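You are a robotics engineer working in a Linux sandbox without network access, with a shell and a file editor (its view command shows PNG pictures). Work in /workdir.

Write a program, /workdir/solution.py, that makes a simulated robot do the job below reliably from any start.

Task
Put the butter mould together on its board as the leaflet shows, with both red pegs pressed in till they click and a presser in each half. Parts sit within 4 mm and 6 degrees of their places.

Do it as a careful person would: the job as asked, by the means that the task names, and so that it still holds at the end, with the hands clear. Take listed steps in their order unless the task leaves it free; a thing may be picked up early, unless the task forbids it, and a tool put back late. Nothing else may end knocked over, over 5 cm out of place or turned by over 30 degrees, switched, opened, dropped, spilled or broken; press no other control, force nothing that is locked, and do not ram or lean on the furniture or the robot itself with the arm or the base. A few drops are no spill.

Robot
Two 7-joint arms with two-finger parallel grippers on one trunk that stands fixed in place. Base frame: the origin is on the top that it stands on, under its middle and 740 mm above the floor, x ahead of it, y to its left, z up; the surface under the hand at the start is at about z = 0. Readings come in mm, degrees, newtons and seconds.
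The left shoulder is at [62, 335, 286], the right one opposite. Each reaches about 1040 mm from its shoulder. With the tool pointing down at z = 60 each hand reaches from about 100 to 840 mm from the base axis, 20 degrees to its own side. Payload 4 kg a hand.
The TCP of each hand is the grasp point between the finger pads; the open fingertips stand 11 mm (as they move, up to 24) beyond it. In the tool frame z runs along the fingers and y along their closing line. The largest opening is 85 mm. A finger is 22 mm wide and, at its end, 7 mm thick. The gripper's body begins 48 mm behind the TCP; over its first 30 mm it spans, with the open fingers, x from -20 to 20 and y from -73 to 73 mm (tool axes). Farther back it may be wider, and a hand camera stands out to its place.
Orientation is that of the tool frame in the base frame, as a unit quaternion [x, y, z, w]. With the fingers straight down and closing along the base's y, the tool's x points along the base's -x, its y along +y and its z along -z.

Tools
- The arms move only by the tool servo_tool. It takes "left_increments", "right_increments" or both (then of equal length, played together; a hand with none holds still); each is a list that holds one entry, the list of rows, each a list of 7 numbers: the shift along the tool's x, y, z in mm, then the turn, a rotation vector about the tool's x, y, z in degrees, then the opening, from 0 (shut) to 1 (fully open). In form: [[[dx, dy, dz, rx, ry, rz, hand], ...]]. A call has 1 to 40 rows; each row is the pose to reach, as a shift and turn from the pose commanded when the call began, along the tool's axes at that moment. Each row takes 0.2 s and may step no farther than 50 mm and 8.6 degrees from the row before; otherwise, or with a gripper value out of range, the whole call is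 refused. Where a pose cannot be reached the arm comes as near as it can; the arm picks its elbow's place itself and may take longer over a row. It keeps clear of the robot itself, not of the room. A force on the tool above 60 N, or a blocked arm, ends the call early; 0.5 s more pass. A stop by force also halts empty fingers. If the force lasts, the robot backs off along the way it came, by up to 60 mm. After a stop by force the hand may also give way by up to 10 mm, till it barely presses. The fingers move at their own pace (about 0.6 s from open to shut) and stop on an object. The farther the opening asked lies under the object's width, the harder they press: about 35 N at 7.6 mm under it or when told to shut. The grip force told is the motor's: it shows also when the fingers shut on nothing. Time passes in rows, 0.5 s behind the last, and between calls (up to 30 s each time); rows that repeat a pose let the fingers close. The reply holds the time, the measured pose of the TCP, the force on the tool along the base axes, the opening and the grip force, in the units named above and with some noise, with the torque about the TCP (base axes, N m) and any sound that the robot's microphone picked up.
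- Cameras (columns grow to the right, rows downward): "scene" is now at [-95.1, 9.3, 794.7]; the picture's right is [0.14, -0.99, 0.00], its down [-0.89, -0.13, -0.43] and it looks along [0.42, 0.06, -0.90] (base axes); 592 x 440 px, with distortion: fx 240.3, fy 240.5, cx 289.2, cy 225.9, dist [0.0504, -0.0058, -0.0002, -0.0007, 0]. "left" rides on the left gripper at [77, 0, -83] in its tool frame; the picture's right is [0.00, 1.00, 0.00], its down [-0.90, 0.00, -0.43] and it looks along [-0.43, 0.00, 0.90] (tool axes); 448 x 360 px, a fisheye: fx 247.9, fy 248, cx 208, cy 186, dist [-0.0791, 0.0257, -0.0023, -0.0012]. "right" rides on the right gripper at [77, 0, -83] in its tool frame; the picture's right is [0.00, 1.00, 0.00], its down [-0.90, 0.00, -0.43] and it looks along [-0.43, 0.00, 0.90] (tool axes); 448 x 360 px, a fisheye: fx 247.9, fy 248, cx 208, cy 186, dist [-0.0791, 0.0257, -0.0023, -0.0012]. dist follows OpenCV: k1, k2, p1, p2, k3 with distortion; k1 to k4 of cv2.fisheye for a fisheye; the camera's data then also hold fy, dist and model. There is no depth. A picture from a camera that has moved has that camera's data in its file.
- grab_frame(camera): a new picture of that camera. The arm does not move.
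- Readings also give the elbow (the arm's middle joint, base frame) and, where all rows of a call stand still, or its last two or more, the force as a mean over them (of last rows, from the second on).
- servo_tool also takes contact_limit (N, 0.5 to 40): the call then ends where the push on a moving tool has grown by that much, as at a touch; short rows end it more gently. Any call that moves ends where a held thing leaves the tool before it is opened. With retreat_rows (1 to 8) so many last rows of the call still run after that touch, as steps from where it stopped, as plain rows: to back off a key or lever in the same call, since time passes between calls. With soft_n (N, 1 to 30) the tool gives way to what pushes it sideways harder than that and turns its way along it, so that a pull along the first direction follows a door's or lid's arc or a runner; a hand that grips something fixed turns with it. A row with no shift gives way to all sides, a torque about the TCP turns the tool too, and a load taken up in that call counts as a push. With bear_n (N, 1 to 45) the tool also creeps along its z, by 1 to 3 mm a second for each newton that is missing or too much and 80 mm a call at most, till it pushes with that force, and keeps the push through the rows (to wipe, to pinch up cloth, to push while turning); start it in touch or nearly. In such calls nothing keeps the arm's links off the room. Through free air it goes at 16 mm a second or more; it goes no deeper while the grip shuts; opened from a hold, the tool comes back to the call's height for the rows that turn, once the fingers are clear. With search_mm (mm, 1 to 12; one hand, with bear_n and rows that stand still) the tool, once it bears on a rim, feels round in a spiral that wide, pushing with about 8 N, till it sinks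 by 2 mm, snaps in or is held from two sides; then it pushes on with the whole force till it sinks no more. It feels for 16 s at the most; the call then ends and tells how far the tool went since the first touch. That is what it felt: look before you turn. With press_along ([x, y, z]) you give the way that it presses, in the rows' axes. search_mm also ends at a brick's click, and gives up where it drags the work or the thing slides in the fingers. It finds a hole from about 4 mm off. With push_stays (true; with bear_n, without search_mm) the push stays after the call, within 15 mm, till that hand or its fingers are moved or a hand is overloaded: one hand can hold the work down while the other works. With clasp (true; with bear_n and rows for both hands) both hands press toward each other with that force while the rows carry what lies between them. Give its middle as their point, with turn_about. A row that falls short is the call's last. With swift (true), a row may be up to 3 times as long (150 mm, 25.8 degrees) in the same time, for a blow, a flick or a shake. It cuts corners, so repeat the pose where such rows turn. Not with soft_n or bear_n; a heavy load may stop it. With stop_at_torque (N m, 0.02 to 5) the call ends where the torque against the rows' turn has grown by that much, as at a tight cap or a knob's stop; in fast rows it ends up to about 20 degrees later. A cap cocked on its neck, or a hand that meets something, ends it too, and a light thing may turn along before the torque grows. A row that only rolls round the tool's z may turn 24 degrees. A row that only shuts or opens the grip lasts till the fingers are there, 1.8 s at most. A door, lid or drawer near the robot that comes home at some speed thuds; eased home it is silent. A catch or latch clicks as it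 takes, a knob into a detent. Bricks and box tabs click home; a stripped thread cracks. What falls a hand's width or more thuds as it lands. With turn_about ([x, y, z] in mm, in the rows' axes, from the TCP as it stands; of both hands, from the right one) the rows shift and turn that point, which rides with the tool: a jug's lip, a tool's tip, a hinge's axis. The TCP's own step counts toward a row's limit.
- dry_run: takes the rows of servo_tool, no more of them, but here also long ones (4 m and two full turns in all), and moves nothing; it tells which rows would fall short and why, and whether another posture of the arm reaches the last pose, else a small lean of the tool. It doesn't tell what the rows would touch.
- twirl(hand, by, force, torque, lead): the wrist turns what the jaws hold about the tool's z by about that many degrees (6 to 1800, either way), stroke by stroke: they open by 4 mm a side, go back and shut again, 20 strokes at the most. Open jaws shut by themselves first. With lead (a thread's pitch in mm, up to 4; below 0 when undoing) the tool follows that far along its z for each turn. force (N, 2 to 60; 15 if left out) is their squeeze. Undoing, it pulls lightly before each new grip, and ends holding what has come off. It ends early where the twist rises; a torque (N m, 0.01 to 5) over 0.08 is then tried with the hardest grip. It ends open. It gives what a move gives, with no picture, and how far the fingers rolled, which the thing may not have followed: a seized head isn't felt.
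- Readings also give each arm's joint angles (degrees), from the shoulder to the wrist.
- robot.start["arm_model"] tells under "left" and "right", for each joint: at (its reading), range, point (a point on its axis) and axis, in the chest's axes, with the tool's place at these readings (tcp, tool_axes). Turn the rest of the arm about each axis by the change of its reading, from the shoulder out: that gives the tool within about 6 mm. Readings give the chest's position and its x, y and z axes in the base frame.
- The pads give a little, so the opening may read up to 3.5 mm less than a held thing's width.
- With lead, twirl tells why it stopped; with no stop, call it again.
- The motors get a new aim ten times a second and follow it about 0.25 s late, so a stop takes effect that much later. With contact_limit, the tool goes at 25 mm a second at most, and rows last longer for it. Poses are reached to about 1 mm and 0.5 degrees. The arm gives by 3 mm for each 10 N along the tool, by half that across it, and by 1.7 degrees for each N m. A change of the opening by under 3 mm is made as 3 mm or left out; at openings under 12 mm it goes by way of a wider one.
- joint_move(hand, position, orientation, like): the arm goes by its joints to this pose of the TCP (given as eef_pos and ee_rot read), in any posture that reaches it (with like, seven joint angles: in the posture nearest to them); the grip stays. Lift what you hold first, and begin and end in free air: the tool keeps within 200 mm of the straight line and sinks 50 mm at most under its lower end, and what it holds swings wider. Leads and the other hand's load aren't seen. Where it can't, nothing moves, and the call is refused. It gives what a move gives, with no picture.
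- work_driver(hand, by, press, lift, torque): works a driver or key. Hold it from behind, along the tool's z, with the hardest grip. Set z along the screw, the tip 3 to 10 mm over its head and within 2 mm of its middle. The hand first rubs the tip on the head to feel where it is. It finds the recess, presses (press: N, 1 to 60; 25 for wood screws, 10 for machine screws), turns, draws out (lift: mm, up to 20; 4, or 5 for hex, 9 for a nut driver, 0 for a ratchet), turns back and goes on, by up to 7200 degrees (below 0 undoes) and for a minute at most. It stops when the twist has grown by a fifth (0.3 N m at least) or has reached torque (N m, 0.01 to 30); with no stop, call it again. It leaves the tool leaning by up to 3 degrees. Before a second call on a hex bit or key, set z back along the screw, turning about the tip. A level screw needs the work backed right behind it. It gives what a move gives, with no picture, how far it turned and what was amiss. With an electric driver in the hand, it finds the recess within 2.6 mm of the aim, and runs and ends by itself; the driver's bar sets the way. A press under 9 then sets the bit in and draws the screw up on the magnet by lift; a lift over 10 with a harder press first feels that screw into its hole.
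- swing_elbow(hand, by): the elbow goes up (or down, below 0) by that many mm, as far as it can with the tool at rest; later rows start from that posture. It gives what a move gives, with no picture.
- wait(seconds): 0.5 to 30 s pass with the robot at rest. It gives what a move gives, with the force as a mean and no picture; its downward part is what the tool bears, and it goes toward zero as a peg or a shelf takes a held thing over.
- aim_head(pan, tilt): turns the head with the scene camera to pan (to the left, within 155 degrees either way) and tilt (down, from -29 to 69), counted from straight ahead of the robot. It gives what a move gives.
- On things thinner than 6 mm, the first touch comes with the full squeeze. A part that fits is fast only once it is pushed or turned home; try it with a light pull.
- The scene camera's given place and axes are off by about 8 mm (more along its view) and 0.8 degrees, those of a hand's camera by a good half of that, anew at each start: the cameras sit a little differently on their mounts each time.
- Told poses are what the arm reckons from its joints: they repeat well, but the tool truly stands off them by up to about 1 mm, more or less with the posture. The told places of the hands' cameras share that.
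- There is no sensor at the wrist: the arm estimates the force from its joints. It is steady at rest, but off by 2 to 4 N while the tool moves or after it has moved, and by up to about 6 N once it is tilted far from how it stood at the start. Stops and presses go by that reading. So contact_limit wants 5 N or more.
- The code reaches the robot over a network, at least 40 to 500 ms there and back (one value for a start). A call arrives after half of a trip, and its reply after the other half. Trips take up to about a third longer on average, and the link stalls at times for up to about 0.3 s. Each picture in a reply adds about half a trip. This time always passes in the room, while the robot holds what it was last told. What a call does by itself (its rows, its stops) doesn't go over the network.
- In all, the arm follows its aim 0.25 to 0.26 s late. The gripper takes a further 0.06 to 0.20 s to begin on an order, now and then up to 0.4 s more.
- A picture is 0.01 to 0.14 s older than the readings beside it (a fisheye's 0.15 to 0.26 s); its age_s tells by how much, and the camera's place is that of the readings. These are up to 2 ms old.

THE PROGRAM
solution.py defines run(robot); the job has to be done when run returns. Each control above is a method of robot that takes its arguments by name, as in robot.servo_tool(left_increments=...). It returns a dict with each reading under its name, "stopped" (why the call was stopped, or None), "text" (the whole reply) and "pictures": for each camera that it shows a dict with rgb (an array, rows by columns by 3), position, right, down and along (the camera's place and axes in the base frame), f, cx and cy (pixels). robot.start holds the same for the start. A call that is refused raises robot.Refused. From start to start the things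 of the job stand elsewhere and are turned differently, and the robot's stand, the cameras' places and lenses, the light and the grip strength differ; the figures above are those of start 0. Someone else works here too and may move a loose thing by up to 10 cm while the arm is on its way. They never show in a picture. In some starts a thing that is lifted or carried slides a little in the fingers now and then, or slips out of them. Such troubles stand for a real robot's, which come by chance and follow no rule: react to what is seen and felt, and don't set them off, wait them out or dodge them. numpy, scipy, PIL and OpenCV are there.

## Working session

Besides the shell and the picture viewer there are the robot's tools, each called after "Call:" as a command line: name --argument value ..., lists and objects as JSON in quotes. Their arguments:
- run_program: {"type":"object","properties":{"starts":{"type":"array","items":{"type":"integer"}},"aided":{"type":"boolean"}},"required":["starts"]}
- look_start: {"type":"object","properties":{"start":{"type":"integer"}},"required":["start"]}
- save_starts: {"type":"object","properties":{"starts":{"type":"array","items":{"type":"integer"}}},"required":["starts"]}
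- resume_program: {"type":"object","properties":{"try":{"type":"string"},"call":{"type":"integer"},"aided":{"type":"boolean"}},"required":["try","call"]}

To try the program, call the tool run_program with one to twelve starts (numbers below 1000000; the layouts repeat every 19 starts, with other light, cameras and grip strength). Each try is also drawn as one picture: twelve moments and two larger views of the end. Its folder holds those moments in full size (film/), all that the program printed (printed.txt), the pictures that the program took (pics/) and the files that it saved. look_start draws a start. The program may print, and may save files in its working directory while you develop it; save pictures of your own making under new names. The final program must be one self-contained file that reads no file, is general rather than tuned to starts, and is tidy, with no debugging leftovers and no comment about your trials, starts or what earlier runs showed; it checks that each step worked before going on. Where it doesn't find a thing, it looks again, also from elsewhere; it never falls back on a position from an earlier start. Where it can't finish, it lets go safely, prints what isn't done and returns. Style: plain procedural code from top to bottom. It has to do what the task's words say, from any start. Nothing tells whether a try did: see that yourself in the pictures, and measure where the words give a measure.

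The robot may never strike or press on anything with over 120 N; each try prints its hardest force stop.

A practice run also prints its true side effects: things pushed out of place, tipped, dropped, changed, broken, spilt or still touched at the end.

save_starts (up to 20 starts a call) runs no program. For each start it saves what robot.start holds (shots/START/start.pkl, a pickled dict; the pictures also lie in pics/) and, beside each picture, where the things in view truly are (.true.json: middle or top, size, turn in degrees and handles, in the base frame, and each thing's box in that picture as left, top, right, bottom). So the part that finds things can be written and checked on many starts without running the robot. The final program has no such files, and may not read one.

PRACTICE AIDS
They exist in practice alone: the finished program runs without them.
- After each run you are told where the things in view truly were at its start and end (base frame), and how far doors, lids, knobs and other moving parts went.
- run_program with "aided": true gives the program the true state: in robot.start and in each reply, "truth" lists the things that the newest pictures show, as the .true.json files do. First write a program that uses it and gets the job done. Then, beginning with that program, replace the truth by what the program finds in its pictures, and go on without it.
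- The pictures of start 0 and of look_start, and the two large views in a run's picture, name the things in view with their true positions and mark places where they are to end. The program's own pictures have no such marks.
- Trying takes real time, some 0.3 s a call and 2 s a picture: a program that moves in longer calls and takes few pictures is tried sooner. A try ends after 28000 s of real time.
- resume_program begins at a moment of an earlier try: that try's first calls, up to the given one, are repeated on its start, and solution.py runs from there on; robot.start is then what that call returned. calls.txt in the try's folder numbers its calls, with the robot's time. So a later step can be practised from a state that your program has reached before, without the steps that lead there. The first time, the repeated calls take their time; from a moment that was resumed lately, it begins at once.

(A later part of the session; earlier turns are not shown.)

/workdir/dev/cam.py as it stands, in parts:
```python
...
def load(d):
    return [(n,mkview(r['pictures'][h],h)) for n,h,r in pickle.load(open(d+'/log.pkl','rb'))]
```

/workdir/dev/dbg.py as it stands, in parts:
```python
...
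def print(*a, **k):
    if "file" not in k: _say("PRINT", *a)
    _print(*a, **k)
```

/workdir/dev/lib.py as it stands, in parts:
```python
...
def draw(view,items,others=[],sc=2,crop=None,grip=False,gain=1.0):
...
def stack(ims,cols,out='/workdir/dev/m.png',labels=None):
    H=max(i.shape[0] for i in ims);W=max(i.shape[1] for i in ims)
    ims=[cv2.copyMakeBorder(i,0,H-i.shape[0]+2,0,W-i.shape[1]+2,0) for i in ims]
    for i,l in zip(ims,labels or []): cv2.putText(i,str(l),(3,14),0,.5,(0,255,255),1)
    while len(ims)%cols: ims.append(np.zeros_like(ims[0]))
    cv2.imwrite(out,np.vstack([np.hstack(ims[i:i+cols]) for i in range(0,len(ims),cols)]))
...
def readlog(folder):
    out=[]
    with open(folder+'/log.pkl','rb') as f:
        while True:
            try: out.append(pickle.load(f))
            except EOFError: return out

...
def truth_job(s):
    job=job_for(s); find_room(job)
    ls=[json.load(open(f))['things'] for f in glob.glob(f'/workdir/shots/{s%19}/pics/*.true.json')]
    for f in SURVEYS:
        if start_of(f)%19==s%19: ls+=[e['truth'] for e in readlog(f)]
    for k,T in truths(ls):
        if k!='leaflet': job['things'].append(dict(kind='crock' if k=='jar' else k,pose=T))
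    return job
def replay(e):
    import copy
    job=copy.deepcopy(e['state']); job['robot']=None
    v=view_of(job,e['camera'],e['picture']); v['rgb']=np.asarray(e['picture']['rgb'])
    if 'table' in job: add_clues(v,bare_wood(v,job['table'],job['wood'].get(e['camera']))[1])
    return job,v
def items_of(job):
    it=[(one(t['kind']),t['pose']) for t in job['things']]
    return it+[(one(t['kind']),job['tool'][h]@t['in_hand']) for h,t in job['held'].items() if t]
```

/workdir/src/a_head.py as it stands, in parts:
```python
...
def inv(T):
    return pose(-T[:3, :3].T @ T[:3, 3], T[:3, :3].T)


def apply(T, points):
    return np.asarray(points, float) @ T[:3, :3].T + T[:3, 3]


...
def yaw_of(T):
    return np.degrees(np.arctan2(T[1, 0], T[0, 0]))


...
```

```bash
cd /workdir && cat src/h_plan.py src/i_work.py src/z_run.py; cat dev/dbg.py dev/lib.py dev/show.py dev/build.sh
```

```text
# ---------------------------------------------------------------- choosing the grip

# The width between the fingers, the lowest that their tips go, where along the part they may be,
# and the directions in which they may close (0 is across the part).
GRIPS = {"plate": (51.0, 2.5, (0,), (0, 180)), "side": (12.0, 26.0, (-18, 18), (0, 180)),
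         "end": (22.0, 29.0, (0,), (0, 180)), "divider": (10.0, 17.0, (0,), (0, 180)),
         "peg": (18.0, 70.5, (0,), range(0, 360, 30)), "presser": (24.0, 47.0, (0,), range(0, 360, 45))}
SPARE = 16.0  # how much wider than a part the fingers open


def grips(kind, tilt):
    """The tool's poses in the part's frame when it leans by this much about its closing line."""
    width, tips, places, spins = GRIPS[kind]
    height = tips + 12 * np.cos(np.radians(tilt)) + 11 * np.sin(np.radians(tilt))
    return [pose((x, 0, height)) @ turn(Z, spin) @ DOWN @ turn(Y, lean) @ pose((0, 0, 12 - finger_reach(width)))
            for x in places for spin in spins for lean in {tilt, -tilt}]


def access(job, hand, kind, T, grip, skip=()):
    """How the hand comes straight down to hold a part that is at T: a dict with the cost, the pose
    over it and the postures there and at the part. None if it can't."""
    arm, tool, width = job["arms"][hand], T @ grip, GRIPS[kind][0]
    joints, cost = postures(arm, tool)
    if not len(joints):
        return None
    load = part_balls(kind, inv(grip))
    rise = SAFE_HEIGHT + 5 - apply(T, SHAPES[kind]["points"])[:, 2].min()
    tools = np.array([shifted(tool, height * Z) for height in (0, 10, 25, 50, 80, rise)])
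    clear = tool_clearance(job, tools, np.vstack([hand_balls(width), hand_balls(width + SPARE)]), skip)
    if clear.min() < 1.5 or min(clear[-1], tool_clearance(job, tools[-1], load, skip)[0]) < 4:
        return None
    above, reached = follow(arm, joints, tools[-1], 8)
    room = np.minimum(link_clearance(job, hand, joints), link_clearance(job, hand, above))
    cost = cost + 2 * np.maximum(12 - joint_room(arm, above), 0) + np.maximum(40 - np.minimum(joints, above)[:, 3], 0)
    cost = np.where(reached & (room > 10) & (joint_room(arm, above) > 3), cost + 2 * max(9 - clear.min(), 0), np.inf)
    best = cost.argmin()
    return dict(cost=cost[best], over=tools[-1], above=above[best], below=joints[best]) if cost[best] < np.inf else None


def best_access(job, hand, kind, targets, grip, skip=()):
    """The target that is easiest to come to with this grip, and the access to it; or None."""
    options = [(T, access(job, hand, kind, T, grip, skip)) for T in targets]
    now = job["joints"][hand][6] if job["held"][hand] else 0.0
    return min([option for option in options if option[1]], default=None,
               key=lambda option: option[1]["cost"] + 0.02 * abs(option[1]["above"][6] - now))


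def direct_plan(job, thing, source, targets):
    """The best hand and grip that take a thing from the source to one of the targets, as a dict; or None."""
    kind, best = thing["kind"], None
    for tilt in (0, 14, 27, 38):
        if best and best["cost"] < 0.7 * tilt + 4:
            break
        for hand in HANDS:
            for grip in grips(kind, tilt):
                pick = access(job, hand, kind, source, grip, [thing])
                if pick and not (best and best["cost"] < 0.7 * tilt + pick["cost"] + 1):
                    put = best_access(job, hand, kind, targets, grip, [thing])
                    cost = 0.7 * tilt + pick["cost"] + put[1]["cost"] if put else np.inf
                    if cost < (best["cost"] if best else np.inf):
                        best = dict(cost=cost, hand=hand, grip=grip, pick=pick)
    return best


def free_spots(job, thing):
    """Upright poses for a thing on clear parts of the table, those nearest to the middle first."""
    cells = cells_in(job["table"], 30.0)
    balls = np.column_stack([cells + 10 * Z, np.full(len(cells), SHAPES[thing["kind"]]["radius"] + 15)])[:, None]
    boxes = job["room"] + [(T, form["low"], form["high"]) for form, T in solids(job, [thing])]
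    fixed = np.vstack([MAST] + [column_balls(arm) for arm in job["arms"].values()])
    cells = cells[(box_clearance(balls, boxes) > 0) & (ball_clearance(balls, fixed) > 20) & inside(job["table"], cells, 130)]
    cells = cells[np.argsort(np.linalg.norm(cells - (300, 0, 0), axis=1))]
    return [[flat(*cell, yaw) @ S for S in symmetries(thing["kind"])] for cell in cells[:60:3] for yaw in (0, 90)]


def plan_for(job, thing, targets):
    """A plan that brings a thing to a target, or else to a spot on the table from which it can be brought there."""
    plan = direct_plan(job, thing, thing["pose"], targets)
    for spot in free_spots(job, thing) if plan is None and thing["kind"] != "peg" else []:
        plan = direct_plan(job, thing, thing["pose"], spot)
        if plan and direct_plan(job, thing, spot[0], targets):
            return dict(plan, spot=spot)
        plan = None
    return plan


STEPS = [("plate", [flat(0, 0, BOARD_TOP)]),
         ("side", [flat(0, y, BOARD_TOP) for y in (-SIDE_Y, SIDE_Y)]),
         ("end", [flat(x, 0, BOARD_TOP, 90) for x in (-END_X, END_X)]),
         ("divider", [flat(0, 0, PLATE_TOP, 90)]),
         ("peg", [flat(x, 0, WALL_TOP - PEG_SHAFT) for x in (-END_X, END_X)]),
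         ("presser", [flat(x, 0, PLATE_TOP) for x in (-HALF_X, HALF_X)])]


# ---------------------------------------------------------------- taking a part and setting it in

ENTRY = {"plate": 9.0, "side": 15.0, "end": 56.0, "divider": 41.0, "peg": PEG_SHAFT, "presser": 41.0}  # how deep it goes
IN_VIEW = np.array([20, 20, 3, 1, 1, 20])


def feel_to(job, hand, T, step=15.0, limit=8.0):
    """Moves till the tool touches something. Gives how far it stays over T."""
    stopped = glide(job, hand, [T], step=step, contact_limit=limit)
    return job["tool"][hand][2, 3] - T[2, 3] if stopped else 0.0


def holding(job, hand):
    return -5.0 < job["width"][hand] - GRIPS[job["held"][hand]["kind"]][0] < 3.0


def look_at_load(job, hand):
    """Takes a picture, and measures in it how the part sits in the fingers."""
    if not holding(job, hand):
        raise RuntimeError("the part is no longer in the fingers")
    thing, view, tool, others = job["held"][hand], look(job, hand), job["tool"][hand], solids(job)
    kind, T = thing["kind"], tool @ thing["in_hand"]
    along = unit(np.cross(tool[:3, 1], T[:3, 2]))
    frame = pose(tool[:3, 3], np.column_stack([along, tool[:3, 1], np.cross(along, tool[:3, 1])]))
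    slack = np.array([8, 1, 8, 1, 8, {"presser": 15, "peg": 0}.get(kind, 1)])
    fit = lambda T: fit_pose(alone(kind), T, [view], others, slack, axes=frame[:3, :3], reaches=(4, 2.5, 1.5, 1, 1))
    fits = [fit(T)]
    if fits[0][1] < 0.7:
        slides = [frame @ pose((x, 0, z)) @ turn(Y, angle) @ inv(frame) @ T for x in range(-14, 15, 2)
                  for z in range(-16, 9, 2) for angle in range(-24, 25, 3)]
        fits += [fit(T) for T in best_poses(SHAPES[kind], np.array(slides), [view], [depth_image(view, others)], 4, 3.0)]
    T, quality = max(fits, key=lambda fit: fit[1])
    if quality < 0.45:
        raise RuntimeError("the part isn't seen in the fingers")
    thing["in_hand"] = inv(tool) @ T
    view["hiders"].append((SHAPES[kind], T))
    return view


def take(job, thing, plan):
    """Grips a thing as planned and lifts it."""
    hand, grip, way, kind = plan["hand"], plan["grip"], plan["pick"], thing["kind"]
    width, tips = GRIPS[kind][:2]
    planned = thing["pose"]
    travel(job, hand, way["over"], way["above"], width + SPARE, [way["below"]])
    for height in (SHAPES[kind]["high"][2] - tips + 15, 0.0):
        if not relocate(job, thing, look(job, hand)):
            forget(job, thing)
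            raise RuntimeError(f"the {kind} isn't where it was")
        if max(np.divide(gap(planned, thing["pose"]), (7, 5))) > 1:
            raise RuntimeError(f"the {kind} has been moved")
        tool = shifted(thing["pose"] @ grip, height * Z)
        feel_to(job, hand, shifted(tool, (job["aim"][hand][2, 3] - tool[2, 3] - 6) * Z))
        if feel_to(job, hand, tool) > 3:
            raise RuntimeError(f"the fingers met something on their way to the {kind}")
    set_opening(job, hand, 0.0)
    forget(job, thing)
    job["held"][hand] = dict(kind=kind, in_hand=inv(grip), near=thing["pose"])
    look_at_load(job, hand)
    lift(job, hand)


def lift(job, hand):
    """Raises the hand straight up till all that it carries is over the things on the table."""
    balls = posed_balls(riding_balls(job, hand), job["aim"][hand])[0]
    rise = SAFE_HEIGHT + 3 - (balls[:, 2] - balls[:, 3]).min()
    if rise > 3:
        glide(job, hand, [shifted(job["aim"][hand], rise * share * Z) for share in (0.1, 0.25, 1)], step=max(rise / 5, 5))


def carry(job, hand, wanted):
    """The tool's pose that puts the held part at the wanted pose."""
    return wanted @ inv(job["tool"][hand] @ job["held"][hand]["in_hand"]) @ job["aim"][hand]


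def let_go(job, hand, T):
    """Opens the fingers a little and rises; the part stays at T."""
    thing = dict(kind=job["held"][hand]["kind"], pose=T)
    set_opening(job, hand, GRIPS[thing["kind"]][0] + 12)
    job["held"][hand] = None
    job["things"].append(thing)
    lift(job, hand)
    return thing


def come_over(job, hand, targets):
    """Carries the held part over the target that is easiest to come to, and gives that one; None if there is none."""
    thing = job["held"][hand]
    option = best_access(job, hand, thing["kind"], targets, inv(thing["in_hand"]))
    if option is None:
        return None
    target, way = option
    travel(job, hand, way["over"], way["above"], beyond=[way["below"]])
    return target


def line_up(job, hand, place):
    """Brings the held part to just over the way into its place. Gives its seat on the board, None if out of reach."""
    board, kind = of_kind(job, "board")[0], job["held"][hand]["kind"]
    for _ in range(4):
        planned = board["pose"]
        target = come_over(job, hand, [planned @ place @ S for S in symmetries(kind)])
        if target is None:
            return None
        seat = inv(planned) @ target
        for height in (22.0, 8.0, 6.0, 6.0, 6.0):
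            if not relocate(job, board, look_at_load(job, hand), IN_VIEW):
                raise RuntimeError("the board isn't where it was")
            if max(np.divide(gap(planned, board["pose"]), (8, 5))) > 1:
                break
            wanted = shifted(board["pose"] @ seat, (ENTRY[kind] + height) * Z)
            off = twist(inv(wanted) @ job["tool"][hand] @ job["held"][hand]["in_hand"])
            if height < 8 and np.hypot(*off[:2]) < 1.5 and np.linalg.norm(off[3:]) < 1.5:
                return seat
            if feel_to(job, hand, carry(job, hand, wanted)) > 3:
                break
        lift(job, hand)
    raise RuntimeError(f"the {kind} can't be lined up with its place")


def press_down(job, hand, force):
    """Bears straight down with this force for a moment."""
    down = (job["aim"][hand][:3, :3].T @ -Z).tolist()
    glide(job, hand, [job["aim"][hand]], rest=9, bear_n=force, press_along=down)
    job["aim"][hand] = job["tool"][hand]


def set_in(job, hand, seat):
    """Lowers the lined-up part into its seat. Gives how far it stays over it."""
    board, thing = of_kind(job, "board")[0], job["held"][hand]
    target = board["pose"] @ seat
    home = carry(job, hand, target)
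    over = lambda: (job["tool"][hand] @ thing["in_hand"])[2, 3] - target[2, 3]
    glide(job, hand, [shifted(home, (over() - 3) * Z), shifted(home, -4 * Z)], step=3.0, contact_limit=7.0)
    if thing["kind"] == "peg" and over() < 14:
        press_down(job, hand, 30)
        press_down(job, hand, 45)
    elif over() > 1.5:
        glide(job, hand, [shifted(job["aim"][hand], -(over() + 4) * Z)], step=2.0, contact_limit=12.0)
    return over()


def check_seat(job, thing, seat, view):
    """Looks whether a part sits in its seat; then it belongs to the mould."""
    board, others = of_kind(job, "board")[0], solids(job, [thing])
    if not relocate(job, board, view, IN_VIEW):
        return False
    T, quality = fit_pose(alone(thing["kind"]), board["pose"] @ seat, [view], others,
                          np.array([3, 3, 3, 2, 2, 3 * (thing["kind"] != "peg")]), reaches=(4, 2.5, 1.5, 1, 1))
    distance, angle = gap(T, board["pose"] @ seat)
    thing["pose"] = T
    if quality > 0.45 and distance < 2.5 and angle < 3.5:
        thing.update(place=seat, pose=board["pose"] @ seat)
    return "place" in thing


def fill(job, kind, place):
    """One attempt to bring a part of this kind into its place."""
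    if any(missing(job, part) for part in PARTS):
        survey(job)
    board = of_kind(job, "board")[0]
    targets = [board["pose"] @ place @ S for S in symmetries(kind)]
    plans = [(plan_for(job, thing, targets), thing) for thing in of_kind(job, kind) if "place" not in thing]
    plans = [option for option in plans if option[0]]
    if not plans:
        raise RuntimeError(f"no hand can bring the {kind} to its place")
    plan, thing = min(plans, key=lambda option: option[0]["cost"])
    hand = plan["hand"]
    take(job, thing, plan)
    for _ in range(3):
        seat = line_up(job, hand, place)
        if seat is None:
            raise RuntimeError("out of reach")
        if set_in(job, hand, seat) < 3:
            break
        lift(job, hand)
    else:
        raise RuntimeError(f"the {kind} doesn't go in")
    thing = let_go(job, hand, board["pose"] @ seat)
    if not check_seat(job, thing, seat, look(job, hand)):
        raise RuntimeError(f"the {kind} isn't seen in its seat")


def recover(job):
    """After a mishap: empty hands open, and both go up."""
    for hand in HANDS:
        job["aim"][hand] = job["tool"][hand]
        if job["held"][hand] and not holding(job, hand):
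            job["held"][hand] = None
        lift(job, hand)


def run(robot):
    job = new_job(robot)
    find_room(job)
    survey(job)
    for kind, places in STEPS:
        for place in places:
            for attempt in range(3):
                try:
                    fill(job, kind, place)
                    break
                except (RuntimeError, robot.Refused) as trouble:
                    print(f"{kind}: {trouble}")
                    if any(job["held"].values()) or "seat" in str(trouble):
                        look(job, "left"), look(job, "right")
                        return
                    recover(job)


# ---- development hooks
import pickle, time, traceback, re
np.set_printoptions(precision=1, suppress=True, linewidth=200)
_N = [0, 0]
def _say(*a):
    with open("trace.txt", "a") as f:
        print(f"[{_N[1]}]", *a, file=f)
def _state(job):
    cp = lambda t: t and {k: (v.copy() if hasattr(v, "copy") else v) for k, v in t.items()}
    return dict(things=[cp(t) for t in job["things"]], held={h: cp(t) for h, t in job["held"].items()},
                **{k: (dict(job[k]) if isinstance(job[k], dict) else job[k]) for k in ("tool", "joints", "width", "mount", "wood", "camera", "opening", "aim", "table", "room", "clicks", "arms", "force") if k in job})
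class _Spy:
    def __init__(self, robot): self._r = robot; self.start = robot.start; self.Refused = robot.Refused; self.job = None
    def __getattr__(self, name):
        def call(**kw):
            reply = getattr(self._r, name)(**kw); _N[1] += 1
            if name == "grab_frame":
                c = kw["camera"]; st = [f.name for f in traceback.extract_stack()][-5:-1]
                with open("log.pkl", "ab") as f:
                    pickle.dump(dict(camera=c, picture=reply["pictures"][c], state=_state(self.job), truth=reply.get("truth"), stack=st, call=_N[1]), f)
                _say(f"pic {_N[0]} {c} {'/'.join(st[-3:])}"); _N[0] += 1
            elif name != "dry_run":
                extra = {k: v for k, v in kw.items() if "incre" not in k and k not in ("position", "orientation", "like", "press_along")}
                h = "left" if "left_increments" in kw or kw.get("hand") == "left" else "right"
                snd = [l for l in reply["text"].split("\n") if re.search("sound|click|thud|hear", l)]
                if reply["stopped"] or snd or "bear_n" in kw or name != "servo_tool":
                    _say(name, h, extra, "STOP:", reply["stopped"], "pos", np.array(reply[h + "_eef_pos"]), "F", np.array(reply[h + "_ft_force"]), "w", round(reply[h + "_width"], 1), snd)
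                if snd and not getattr(self.job, "shown", 0) and _N[1] < 0: _say(reply["text"])
            elif "short" in reply["text"]: _say("dry:", reply["text"][:200])
            return reply
        return call
def _wrap(name, show):
    inner = globals()[name]
    def outer(*a, **k):
        t = time.time(); r = inner(*a, **k); _say(name, show(r, *a, **k), f"({time.time() - t:.1f}s)"); return r
    globals()[name] = outer
_new_job = new_job
def new_job(robot):
    spy = _Spy(robot); spy.job = _new_job(spy); return spy.job
_Q = []
_fit = fit_pose
def fit_pose(*a, **k):
    r = _fit(*a, **k); _Q.append(round(float(r[1]), 2)); return r
def _qs():
    q = list(_Q); _Q.clear(); return q[-6:]
_xy = lambda T: np.r_[T[:3, 3], yaw_of(T), np.degrees(np.arccos(np.clip(T[2, 2], -1, 1)))]
_wrap("find_mount", lambda r, *a: r)
_wrap("survey", lambda r, job, *a, **k: (_qs() and "") or " ".join(f"{t['kind']}{_xy(t['pose']).round()}" for t in job["things"]))
_wrap("relocate", lambda r, job, thing, *a, **k: f"{thing['kind']} {r} {_xy(thing['pose'])} q{_qs()}")
_wrap("look_at_load", lambda r, job, hand: f"w{job['width'][hand]:.1f} {twist(inv(job['held'][hand]['in_hand']) @ inv(DOWN))} q{_qs()}")
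_wrap("plan_for", lambda r, job, thing, *a: r and f"{thing['kind']} {r['hand']} tilt {np.degrees(np.arccos(min(1, -r['grip'][2, 2]))):.0f} cost {r['cost']:.0f} {[k for k in r if k not in ('hand', 'grip', 'cost', 'pick')]}")
_wrap("set_in", lambda r, *a: f"over {r:.1f}")
_wrap("check_seat", lambda r, job, thing, seat, *a: f"{thing['kind']} {r} q{_qs()} {twist(inv(of_kind(job, 'board')[0]['pose'] @ seat) @ _LAST[0])}")
_LAST = [None]
_fit2 = fit_pose
def fit_pose(*a, **k):
    r = _fit2(*a, **k); _LAST[0] = r[0]; return r
_carry = carry
def carry(job, hand, wanted):
    _say("   off", twist(inv(wanted) @ job["tool"][hand] @ job["held"][hand]["in_hand"])); return _carry(job, hand, wanted)
_print = print
def print(*a, **k):
    if "file" not in k: _say("PRINT", *a)
    _print(*a, **k)
import glob,pickle,json,sys,time
for _f in sorted(glob.glob('/workdir/src/[a-y]*_*.py')): exec(compile(open(_f).read(),_f,'exec'))
np.set_printoptions(precision=2,suppress=True,linewidth=200)
CAMT=pose((77,0,-83),Rotation.from_matrix(np.column_stack([(0,1,0),(-.902,0,-.4316),(-.4316,0,.902)])).as_matrix())
def draw(view,items,others=[],sc=2,crop=None,grip=False,gain=1.0):
    im=cv2.resize(np.ascontiguousarray(view['rgb'][:,:,::-1]),None,fx=sc,fy=sc,interpolation=cv2.INTER_CUBIC)
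    if gain!=1: im=(255*(im/255)**(1/gain)).astype(np.uint8)
    allp=[]
    if grip:
        uv=np.stack(np.meshgrid(np.arange(448),np.arange(360)),-1).reshape(-1,2).astype(float)
        f,T=view['hiders'][0]; m=np.isfinite(ray_entries(f,T,view['T'][:3,3],rays_of(view,uv))).reshape(360,448)
        m=cv2.resize(m.astype(np.uint8),None,fx=sc,fy=sc,interpolation=cv2.INTER_NEAREST); im[cv2.morphologyEx(m,cv2.MORPH_GRADIENT,np.ones((2,2)))>0]=(255,0,255)
    for k,(pieces,T) in enumerate(items):
        oth=others+[(f,TT@P) for j,(pc,TT) in enumerate(items) if j!=k for f,P in pc]
        e=visible_edges(view,pieces,T,oth)
        if len(e['points'])<1: continue
        off,cl=nearest_edges(view,e,1)
        for p,o,c,cr in zip(e['pixels'],off,cl,e['crowded']):
            col=(255,200,0) if cr else (0,255,0) if abs(o)<1.2 and c>.3 else (0,0,255)
            q=((p+.5)*sc-.5); cv2.circle(im,(int(round(q[0]*16)),int(round(q[1]*16))),12,col,-1,cv2.LINE_AA,4)
        allp.append(e['pixels'])
    if crop and allp:
        a=np.vstack(allp); c=((a.min(0)+a.max(0))/2*sc).astype(int); im=cv2.copyMakeBorder(im,crop,crop,crop,crop,0)[c[1]+crop//2:c[1]+crop//2+crop,c[0]+crop//2:c[0]+crop//2+crop]
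    return im
def stack(ims,cols,out='/workdir/dev/m.png',labels=None):
    H=max(i.shape[0] for i in ims);W=max(i.shape[1] for i in ims)
    ims=[cv2.copyMakeBorder(i,0,H-i.shape[0]+2,0,W-i.shape[1]+2,0) for i in ims]
    for i,l in zip(ims,labels or []): cv2.putText(i,str(l),(3,14),0,.5,(0,255,255),1)
    while len(ims)%cols: ims.append(np.zeros_like(ims[0]))
    cv2.imwrite(out,np.vstack([np.hstack(ims[i:i+cols]) for i in range(0,len(ims),cols)]))
def one(k): return [(SHAPES[k],np.eye(4))]
def readlog(folder):
    out=[]
    with open(folder+'/log.pkl','rb') as f:
        while True:
            try: out.append(pickle.load(f))
            except EOFError: return out

class _R: pass
def job_for(start):
    r=_R(); r.start=pickle.load(open(f'/workdir/shots/{start%19}/start.pkl','rb')); return new_job(r)
def logview(job,e,mount=None):
    job['joints']=dict(e['joints']); c=e['camera']
    if c!='scene': job['tool'][c]=e['tool']; job['width'][c]=e['width']
    if mount is not None: job['mount'][c]=mount
    v=view_of(job,c,e['picture']); v['rgb']=np.asarray(e['picture']['rgb']); v['tool']=e['tool']; return v
KIND={"mould board":"board","carved plate":"plate","long side board":"side","thick end board":"end","thin divider":"divider","locking peg":"peg","butter presser":"presser","draining rack":"rack","peg block":"block","leaflet":"leaflet","cream crock":"crock","butter crock":"jar"}
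def truths(lists):
    out={}
    for L in lists:
        for t in L or []:
            out[(t['name'],tuple(t['centre']))]=(KIND[t['name']],flat(*t['centre'][:2],t['foot_top_z'][0],t['yaw']))
    return list(out.values())
SURVEYS=sorted(glob.glob('/workdir/runs/00[67]_start*'))
def start_of(f): return int(f.split('start')[-1])
def truth_job(s):
    job=job_for(s); find_room(job)
    ls=[json.load(open(f))['things'] for f in glob.glob(f'/workdir/shots/{s%19}/pics/*.true.json')]
    for f in SURVEYS:
        if start_of(f)%19==s%19: ls+=[e['truth'] for e in readlog(f)]
    for k,T in truths(ls):
        if k!='leaflet': job['things'].append(dict(kind='crock' if k=='jar' else k,pose=T))
    return job
def replay(e):
    import copy
    job=copy.deepcopy(e['state']); job['robot']=None
    v=view_of(job,e['camera'],e['picture']); v['rgb']=np.asarray(e['picture']['rgb'])
    if 'table' in job: add_clues(v,bare_wood(v,job['table'],job['wood'].get(e['camera']))[1])
    return job,v
def items_of(job):
    it=[(one(t['kind']),t['pose']) for t in job['things']]
    return it+[(one(t['kind']),job['tool'][h]@t['in_hand']) for h,t in job['held'].items() if t]
exec(open('/workdir/dev/lib.py').read())
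# show.py run mode cols scale pics...   mode: r raw, o overlay, g overlay+gripper
L=readlog(glob.glob(f'/workdir/runs/{sys.argv[1]}*')[0]); mode=sys.argv[2]; ims=[]; sc=float(sys.argv[4])
for i in sys.argv[5:]:
    job,v=replay(L[int(i)])
    ims.append(draw(v,[] if mode=='r' else items_of(job),sc=sc,grip=mode=='g',gain=1.15))
stack(ims,int(sys.argv[3]),labels=sys.argv[5:])
cd /workdir && cat src/[a-z]*_*.py dev/dbg.py > solution.py && python3 -c "import solution" && rm -rf __pycache__ && wc -l solution.py
```

View /workdir/start0/pics/000_scene.png

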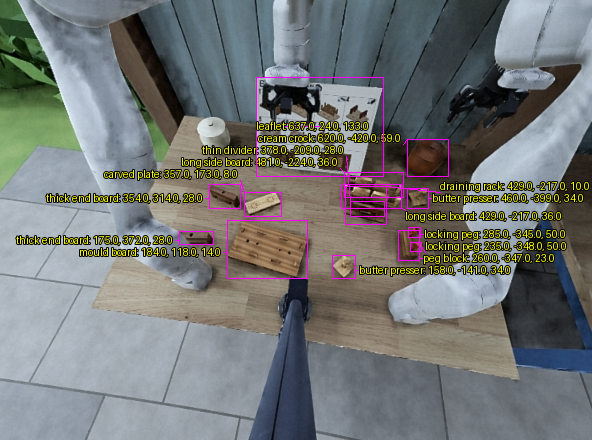

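```bash
cd /workdir && ls runs runs/008_start2 dev && cat dev/t11.py dev/t5.py && cat runs/008_start2/trace.txt | cut -c1-200 | sed -n 1,40p
```

```text
dev:
base.py
build.sh
cal0.py
cam.py
collect.py
colours.pkl
dbg.py
dump.py
fix0.pkl
k0.py
kin.py
lib.py
m.png
m1.py
m2.png
m2.py
m3.py
m4.py
meas.py
mont.py
mounts.pkl
ov.py
ov0.png
ov1.png
ov2.png
ov3.png
show.py
t1.py
t10.py
t11.py
t12.py
t2.py
t3.py
t4.py
t5.py
t6.py
t7.py
t8.py
t9.py

runs:
002_start1
003_start0
004_start0
005_start0
006_start0
006_start1
006_start5
007_start21
007_start22
007_start23
007_start25
007_start26
007_start27
007_start29
007_start9
008_start2

runs/008_start2:
calls.txt
film
film.png
log.pkl
pics
printed.txt
solution.py
trace.txt
exec(open('/workdir/dev/lib.py').read())
M=pickle.load(open('dev/mounts.pkl','rb'))
for f in SURVEYS[:6]:
    s=start_of(f); job=job_for(s); L=readlog(f); TR=truths([e['truth'] for e in L]); table=M[s,'table']
    for h in HANDS:
      print(s,h,end=': ')
      for mode in (0,1,2):
        V=[logview(job,e,M[s,h]) for e in L if e['camera']==h]
        d=np.mean([v['told'][:3,3]-(v['tool']@CAMERA)[:3,3] for v in V],0)
        for v in V:
            if mode==1: v['told']=v['tool']@CAMERA
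            if mode==2: v['told']=pose(v['tool'][:3,3]+v['told'][:3,:3]@CAMERA[:3,:3].T@CAMERA[:3,3],v['told'][:3,:3])
            v['T']=v['told']@untwist(M[s,h])
        m,n=find_mount(V,table)
        errs=[]
        for k,T in TR:
            if k not in ('end','plate','board','presser'): continue
            oth=[(SHAPES[k2],T2) for k2,T2 in TR if T2 is not T and k2 in SHAPES]
            for v in V:
                A,q=fit_pose(one(k),T,[v],oth,np.array([20,20,.01,.01,.01,20.]))
                if q>.7: errs.append(A[:2,3]-T[:2,3])
        errs=np.array(errs).reshape(-1,2)
        print(n,errs.mean(0).round(1),errs.std(0).round(1),end=' | ')
      print('d',d.round(1))
exec(open('/workdir/dev/lib.py').read())
M={}
for f in SURVEYS:
    s=start_of(f); job=job_for(s); L=readlog(f); TR=truths([e['truth'] for e in L])
    cr=[T for k,T in TR if k in('crock','jar')]
    lf=[T for k,T in TR if k=='leaflet'][0]
    table=(flat(*cr[0][:2,3],0,yaw_of(cr[0])),(-1000,-700),(1000,100)) if len(cr)<2 else (flat(*(cr[0][:2,3]+cr[1][:2,3])/2,0,yaw_of(cr[0])),(-590,-700),(590,100))
    for h in HANDS:
        V=[logview(job,e,np.zeros(6)) for e in L if e['camera']==h]
        t=time.time(); m,n=find_mount(V,table); t=time.time()-t
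        errs=[]
        for k,T in TR:
            if k not in ('end','plate','board','presser'): continue
            oth=[(SHAPES[k2],T2) for k2,T2 in TR if T2 is not T and k2 in SHAPES]
            for v in V:
                A,q,am=fit_pose(one(k),T,[v],oth,np.array([20,20,.01,.01,.01,20.]))
                if q>.6 and am>25: errs.append(A[:2,3]-T[:2,3])
        errs=np.array(errs).reshape(-1,2)
        print(s,h,len(V),m,n,round(t,1),'err',len(errs),errs.mean(0),errs.std(0))
        M[s,h]=m
    M[s,'table']=table
pickle.dump(M,open('dev/mounts.pkl','wb'))
[5] pic 0 right survey/visit_station/look
[8] pic 1 right survey/visit_station/look
[11] pic 2 right survey/visit_station/look
[11] find_mount (array([-4.1,  4.2,  4.4, -0.8, -0.1, -0.1]), np.int64(155)) (1.2s)
[14] pic 3 left survey/visit_station/look
[17] joint_move left {'hand': 'left'} STOP: None pos [369.2 412.6 175.4] F [-0.9  0.   0.5] w 85.1 []
[18] pic 4 left survey/visit_station/look
[21] pic 5 left survey/visit_station/look
[21] find_mount (array([ 0.3,  1. , -2. , -0.2,  0. ,  0.2]), np.int64(534)) (1.5s)
[24] pic 6 right survey/visit_station/look
[25] dry: right hand would fall short: row 16 (row 16: joint 6, 7 at its end (1 is at the shoulder); short by 1.0 mm and 4.0 degrees; another posture of the arm reaches the last pose)
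[26] joint_move right {'hand': 'right'} STOP: None pos [ 320.3 -399.9  280.1] F [-0.8  0.2 -0.1] w 85.1 []
[27] joint_move right {'hand': 'right'} STOP: None pos [ 320.5 -399.9  279.8] F [ 0.4 -0.4  0.2] w 85.1 []
[28] joint_move right {'hand': 'right'} STOP: None pos [ 320.4 -400.4  280.3] F [-1.   0.8 -0.1] w 85.1 []
[29] joint_move right {'hand': 'right'} STOP: None pos [ 320.3 -399.9  280.2] F [-1.   0.6  0.4] w 85.1 []
[31] pic 7 right survey/visit_station/look
[34] pic 8 right survey/visit_station/look
[35] dry: right hand would fall short: row 16 (row 16: the arm would meet the robot's body; short by 0.0 mm and 82.0 degrees; another posture of the arm reaches the last pose)
[36] joint_move right {'hand': 'right'} STOP: None pos [-66.3 144.5 278.7] F [-1.2 -0.1  0.9] w 85.1 []
[37] joint_move right {'hand': 'right'} STOP: None pos [-66.4 144.  278.8] F [-1.4 -0.2  0.4] w 85.1 []
[38] joint_move right {'hand': 'right'} STOP: None pos [-66.7 143.4 279.4] F [-1.  -1.  -0.6] w 85.1 []
[39] joint_move right {'hand': 'right'} STOP: None pos [-67.  143.1 280.3] F [-1.1 -0.7 -1.4] w 85.1 []
[41] pic 9 right survey/visit_station/look
[42] dry: right hand would fall short: row 23 (row 23: joint 6, 7 at its end (1 is at the shoulder); short by 26.0 mm and 189.0 degrees; another posture of the arm reaches the last pose)
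[43] joint_move right {'hand': 'right'} STOP: None pos [118.1 134.6 278.5] F [-1.6  0.1 -0.3] w 85.1 []
[44] joint_move right {'hand': 'right'} STOP: None pos [297.3  45.  278.5] F [-1.1  0.   0.1] w 85.1 []
[45] joint_move right {'hand': 'right'} STOP: None pos [ 413.4 -105.6  279.3] F [0.1 1.2 1.5] w 85.1 []
[46] joint_move right {'hand': 'right'} STOP: None pos [ 450.5 -283.3  281.4] F [-0.6  0.8 -1.2] w 85.1 []
[47] joint_move right {'hand': 'right'} STOP: None pos [ 408.9 -448.6  282.2] F [-0.3  1.6 -0.5] w 85.1 []
[48] joint_move right {'hand': 'right'} STOP: None pos [ 305.5 -569.8  283. ] F [ 1.3  1.3 -0.7] w 85.1 []
[49] joint_move right {'hand': 'right'} STOP: None pos [ 169.9 -628.6  283.1] F [-0.6  0.7 -0.1] w 85.1 []
[50] joint_move right {'hand': 'right'} STOP: None pos [  33.8 -622.5  282.4] F [ 0.  -0.6  0. ] w 85.1 []
[51] joint_move right {'hand': 'right'} STOP: None pos [ -74.9 -563.4  279.9] F [ 0.  -1.2 -0.6] w 85.1 []
[53] pic 10 right survey/visit_station/look
[54] dry: right hand would fall short: row 16 (row 16: joint 6, 7 at its end (1 is at the shoulder); short by 1.0 mm and 4.0 degrees; another posture of the arm reaches the last pose)
[55] joint_move right {'hand': 'right'} STOP: None pos [ -74.8 -564.5  279.6] F [-1.5  0.1 -0.1] w 85.1 []
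[56] joint_move right {'hand': 'right'} STOP: None pos [ -74.6 -564.4  279.8] F [-1.2 -1.  -1.4] w 85.1 []
[57] joint_move right {'hand': 'right'} STOP: None pos [ -74.8 -564.4  279.6] F [-0.2 -1.1 -1.2] w 85.1 []
[58] joint_move right {'hand': 'right'} STOP: None pos [ -74.8 -563.9  280. ] F [-0.4  0.6  0.5] w 85.1 []
[60] pic 11 right survey/visit_station/look
```

```bash
cd /workdir && cat > dev/t13.py <<'E'
exec(open('/workdir/dev/lib.py').read())
P=[];
for s in range(19):
    job=truth_job(s)
    P+=[(t['kind'],*t['pose'][:2,3],*apply(inv(job['table'][0]),t['pose'][:3,3])[:2]) for t in job['things'] if t['kind']!='crock']
    print(s,job['table'][0][:2,3].round(),round(yaw_of(job['table'][0])),len(job['things']),end=' | ')
A=np.array([p[1:] for p in P]); print(); print(A.min(0),A.max(0)); print(np.percentile(A,[5,50,95],axis=0))
print(np.hypot(A[:,0],A[:,1]).max())
E
python3 dev/t13.py; sed -n 40,200p runs/008_start2/trace.txt | grep -v joint_move | cut -c1-170 | tail -75
```

```text
0 [340.   0.] 0 15 | 1 [254. 121.] -37 14 | 2 [280. -10.] 0 15 | 3 [281. -55.] 1 15 | 4 [270. -40.] 0 15 | 5 [ 353. -194.] 1 15 | 6 [280.  -5.] 1 15 | 7 [ 300. -140.] 0 15 | 8 [ 360. -110.] 0 15 | 9 [340.  90.] 0 15 | 10 [300. 100.] 0 15 | 11 [297.  90.] 2 15 | 12 [ 332. -104.] 1 15 | 13 [ 236. -214.] -1 13 | 14 [ 252. -106.] 1 14 | 15 [287. 165.] 1 13 | 16 [330.  10.] 0 14 | 17 [280.  40.] 0 15 | 18 [230. -20.] 0 14 | 
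[ -11.   -704.   -226.24 -540.  ] [632.  604.  215.  535.4]
[[ 133.   -493.   -156.   -399.  ]
 [ 264.   -179.    -32.26 -170.  ]
 [ 435.    442.    130.11  432.51]]
772.372966901354
[121] plan_for side left tilt 0 cost 9 [] (0.1s)
[127] pic 29 left fill/take/look
[127] relocate side True [ 194.4 -177.4    6.9   76.4    0.9] q[0.86] (0.1s)
[130] pic 30 left fill/take/look
[130] relocate side True [ 194.2 -177.1    7.6   76.3    0.5] q[0.88] (0.1s)
[134] pic 31 left outer/look_at_load/look
[134] look_at_load w12.0 [-17.6  -0.3  49.4  -0.   -0.2   0. ] q[0.72] (1.0s)
[138] pic 32 left outer/look_at_load/look
[138] look_at_load w12.0 [-17.7  -0.3  49.7  -0.3   0.9   0. ] q[0.61, 0.61, 0.62, 0.61, 0.52] (1.3s)
[138] relocate board True [176.3  97.3   1.   97.    0.4] q[0.86] (0.1s)
[138]    off [ 0.8 -1.1 73.7  0.5 -1.1 -0.4]
[140] pic 33 left outer/look_at_load/look
[140] look_at_load w12.0 [-17.7  -0.3  49.6  -0.2   0.3   0. ] q[0.66, 0.64, 0.55, 0.44, 0.54] (1.2s)
[140] relocate board True [176.5  97.8   1.4  97.    0.5] q[0.89] (0.1s)
[140]    off [-0.2  0.4 13.8  0.1  0.5  0.2]
[142] pic 34 left outer/look_at_load/look
[142] look_at_load w12.0 [-17.3  -0.4  49.5  -0.   -1.4   0.1] q[0.69, 0.58, 0.66, 0.58, 0.58] (1.4s)
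[142] relocate board True [176.1  97.4   0.9  97.    0.5] q[0.83] (0.1s)
[142]    off [-2.1  0.2  2.  -0.2  1.4  0.1]
[144] pic 35 left outer/look_at_load/look
[144] look_at_load w12.0 [-17.6  -0.3  49.5   0.    0.1   0.1] q[0.65, 0.53, 0.65, 0.5, 0.56] (1.2s)
[144] relocate board True [176.3  97.6   1.   97.1   0.4] q[0.87] (0.1s)
[144]    off [ 1.2 -0.1 20.7  0.1 -1.2  0.2]
[145] servo_tool left {'contact_limit': 7.0} STOP: stopped in row 4 (left hand): the force on the tool changed by as much as was asked; the commanded pose now lies on the
[146] servo_tool left {'contact_limit': 12.0} STOP: stopped in row 4 (left hand): the force on the tool changed by as much as was asked; the commanded pose now lies on th
[146] set_in over 14.9 (6.9s)
[150] pic 36 left outer/look_at_load/look
[150] look_at_load w12.0 [-17.1  -0.3  49.7  -0.1  -0.6   0.2] q[0.65, 0.68, 0.49, 0.54, 0.65] (1.2s)
[150] relocate board True [176.6  97.2   0.8  97.    0.4] q[0.89] (0.1s)
[150]    off [-1.6 -0.3 73.3  0.   1.  -0.2]
[152] pic 37 left outer/look_at_load/look
[152] look_at_load w12.0 [-17.5  -0.4  49.7   0.1   1.2   0.1] q[0.66, 0.62, 0.67, 0.55, 0.67] (1.6s)
[152] relocate board True [176.2  97.4   1.   97.    0.4] q[0.85] (0.1s)
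[152]    off [ 2.2 -0.1 14.3 -0.3 -1.9  0.1]
[154] pic 38 left outer/look_at_load/look
[154] look_at_load w12.0 [-16.8  -0.4  49.    0.    0.   -0. ] q[0.64, 0.43, 0.5, 0.54, 0.45] (1.5s)
[154] relocate board True [176.4  97.5   1.   97.1   0.3] q[0.85] (0.1s)
[154]    off [-1.7 -0.1  2.6  0.   1.   0.3]
[156] pic 39 left outer/look_at_load/look
[156] look_at_load w12.0 [-16.8  -0.3  49.    0.1   0.2  -0. ] q[0.68, 0.54, 0.68, 0.48, 0.57] (1.1s)
[156] relocate board True [176.1  97.6   1.4  97.    0.5] q[0.85] (0.1s)
[156]    off [ 0.  -0.6 20.5 -0.   0.2 -0.1]
[157] servo_tool left {'contact_limit': 7.0} STOP: stopped in row 10 (left hand): the force on the tool changed by as much as was asked; the commanded pose now lies on th
[157] set_in over 0.9 (4.6s)
[160] pic 40 left run/fill/look
[160] relocate board True [176.6  97.5   1.1  96.9   0.4] q[0.82] (0.1s)
[160] check_seat side True q[0.69] [-0.1  0.3  1.3  0.2  0.7 -0. ] (0.1s)
[160] plan_for end left tilt 0 cost 0 [] (0.0s)
[160] plan_for end left tilt 0 cost 0 [] (0.1s)
[163] pic 41 left fill/take/look
[163] relocate end True [365.  298.7  -1.1  66.2   0.2] q[0.84] (0.1s)
[166] pic 42 left fill/take/look
[166] relocate end True [365.1 298.8   0.1  66.2   0.4] q[0.83] (0.1s)
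[170] pic 43 left outer/look_at_load/look
[170] look_at_load w22.1 [-0.2 -0.6 52.3  0.7 -0.2  0. ] q[0.86] (1.0s)
[175] pic 44 left outer/look_at_load/look
[175] look_at_load w22.1 [-0.4 -0.6 52.7  0.6  0.1  0.1] q[0.85] (1.1s)
[175] relocate board True [176.2  97.3   1.3  96.9   0.2] q[0.82] (0.1s)
[175]    off [ 0.2 -0.4 31.9  0.1 -0.3 -0.3]
[177] pic 45 left outer/look_at_load/look
[177] look_at_load w22.1 [-0.5 -0.5 52.7  0.6  0.   0.1] q[0.79] (0.9s)
[177] relocate board True [176.2  97.5   1.3  97.2   0. ] q[0.84] (0.1s)
[177]    off [ 0.2  0.6 13.8  0.1 -0.3  0.1]
[179] pic 46 left outer/look_at_load/look
[179] look_at_load w22.1 [-0.5 -0.6 52.7  0.5  0.1  0.1] q[0.84] (0.9s)
[179] relocate board True [176.3  97.5   1.2  97.1   0. ] q[0.85] (0.1s)
[179]    off [ 0.1 -0.1 63.7  0.2  0.1  0.1]
[180] servo_tool left {'contact_limit': 7.0} STOP: stopped in row 25 (left hand): the force on the tool changed by as much as was asked; the commanded pose now lies on th
[180] set_in over -0.4 (9.0s)
[183] pic 47 left run/fill/look
[183] relocate board True [176.1  97.7   1.1  97.    0.2] q[0.82] (0.1s)
[183] check_seat end False q[0.64] [-2.9  0.2  2.6 -0.2  1.7 -0.3] (0.1s)
[183] PRINT end: the end isn't seen in its seat
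[184] pic 48 left <module>/run/look
[185] pic 49 right <module>/run/look
```

```bash
cd /workdir && cat > dev/z.py <<'E'
exec(open('/workdir/dev/lib.py').read())
# z.py run scale x0 y0 x1 y1 pics... : raw and overlay crops
L=readlog(glob.glob(f'/workdir/runs/{sys.argv[1]}*')[0]); sc=float(sys.argv[2]); x0,y0,x1,y1=[int(float(a)*sc) for a in sys.argv[3:7]]; ims=[]; lab=[]
for i in sys.argv[7:]:
    job,v=replay(L[int(i)])
    for it in ([],items_of(job)):
        ims.append(draw(v,it,sc=sc,gain=1.15)[y0:y1,x0:x1]); lab.append(i)
stack(ims,max(2,int(1700//(x1-x0))//2*2),labels=lab)
E
python3 dev/z.py 008 3.4 150 40 270 360 31 34
```

```text
(no output)
```

View /workdir/dev/m.png

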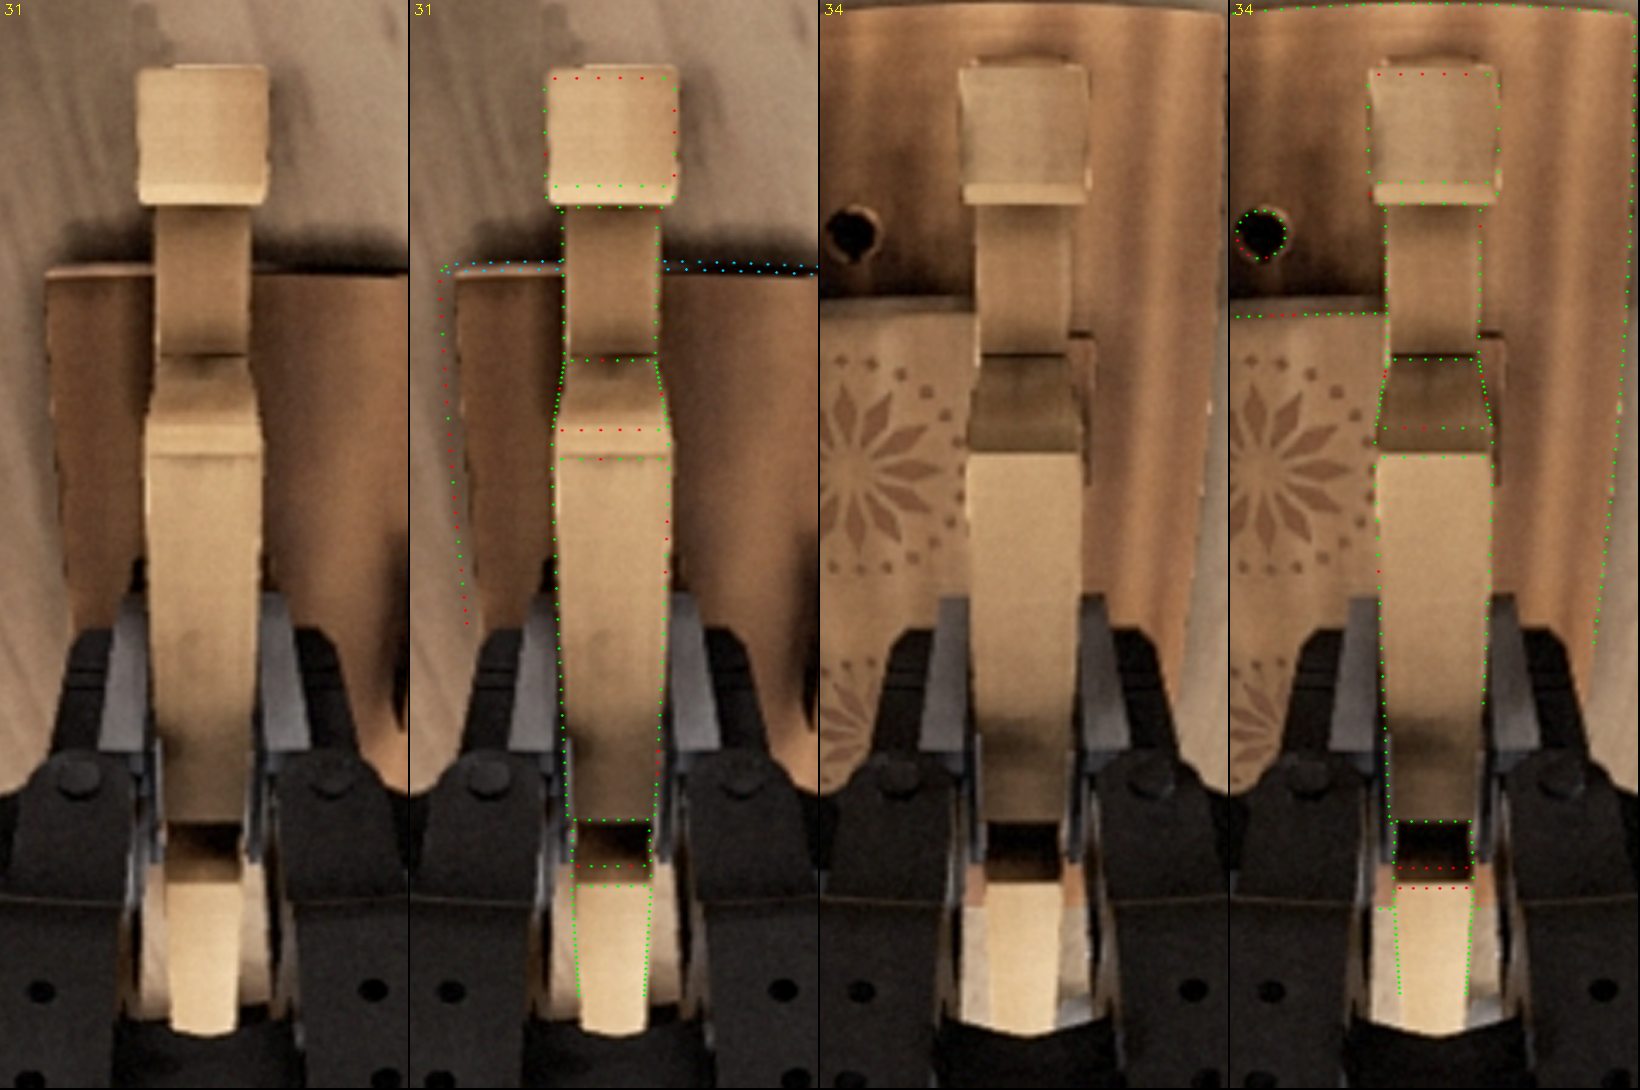

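```bash
cd /workdir && python3 - <<'E'
import json,glob
seen={}
for f in glob.glob('shots/*/pics/*.true.json'):
    for t in json.load(open(f))['things']:
        seen.setdefault(t['name'],[]).append(t)
for k,v in seen.items(): print(k,set(tuple(t['size']) for t in v), set(tuple(t['foot_top_z']) for t in v))
print(seen['long side board'][0]); print(seen['locking peg'][0])
E
grep -n "pic" runs/008_start2/trace.txt | sed -n 18,30p | cut -c1-80; cat runs/008_start2/printed.txt | head -30
```

```text
mould board {(240.0, 140.0, 27.0)} {(0.0, 27.0)}
carved plate {(125.0, 51.0, 15.0)} {(0.0, 15.0)}
long side board {(200.0, 12.0, 56.0)} {(8.0, 64.0)}
thick end board {(108.0, 22.0, 56.0)} {(0.0, 56.0)}
butter presser {(57.0, 50.0, 68.0)} {(0.0, 68.0)}
thin divider {(108.0, 10.0, 41.0)} {(8.0, 49.0)}
locking peg {(18.0, 18.0, 88.0)} {(6.0, 94.0)}
leaflet {(420.0, 193.0, 265.0)} {(0.0, 265.0)}
cream crock {(116.0, 116.0, 118.0)} {(0.0, 118.0)}
peg block {(40.0, 90.0, 46.0)} {(0.0, 46.0)}
draining rack {(140.0, 156.0, 20.0)} {(0.0, 20.0)}
butter crock {(116.0, 116.0, 118.0)} {(0.0, 118.0)}
{'name': 'long side board', 'centre': [260.0, -229.0, 36.0], 'size': [200.0, 12.0, 56.0], 'yaw': -59.0, 'tilt': 0, 'foot_top_z': [8.0, 64.0], 'box': [325, 217, 371, 250]}
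{'name': 'locking peg', 'centre': [281.0, -403.0, 50.0], 'size': [18.0, 18.0, 88.0], 'yaw': -92.0, 'tilt': 0, 'foot_top_z': [6.0, 94.0], 'box': [392, 219, 401, 227]}
53:[85] pic 17 right outer/look_at_load/look
57:[87] pic 18 right outer/look_at_load/look
61:[89] pic 19 right outer/look_at_load/look
67:[93] pic 20 right run/fill/look
72:[98] pic 21 left fill/take/look
74:[101] pic 22 left fill/take/look
76:[105] pic 23 left outer/look_at_load/look
79:[111] pic 24 left outer/look_at_load/look
83:[113] pic 25 left outer/look_at_load/look
87:[115] pic 26 left outer/look_at_load/look
91:[117] pic 27 left outer/look_at_load/look
97:[121] pic 28 left run/fill/look
102:[127] pic 29 left fill/take/look
end: the end isn't seen in its seat
```

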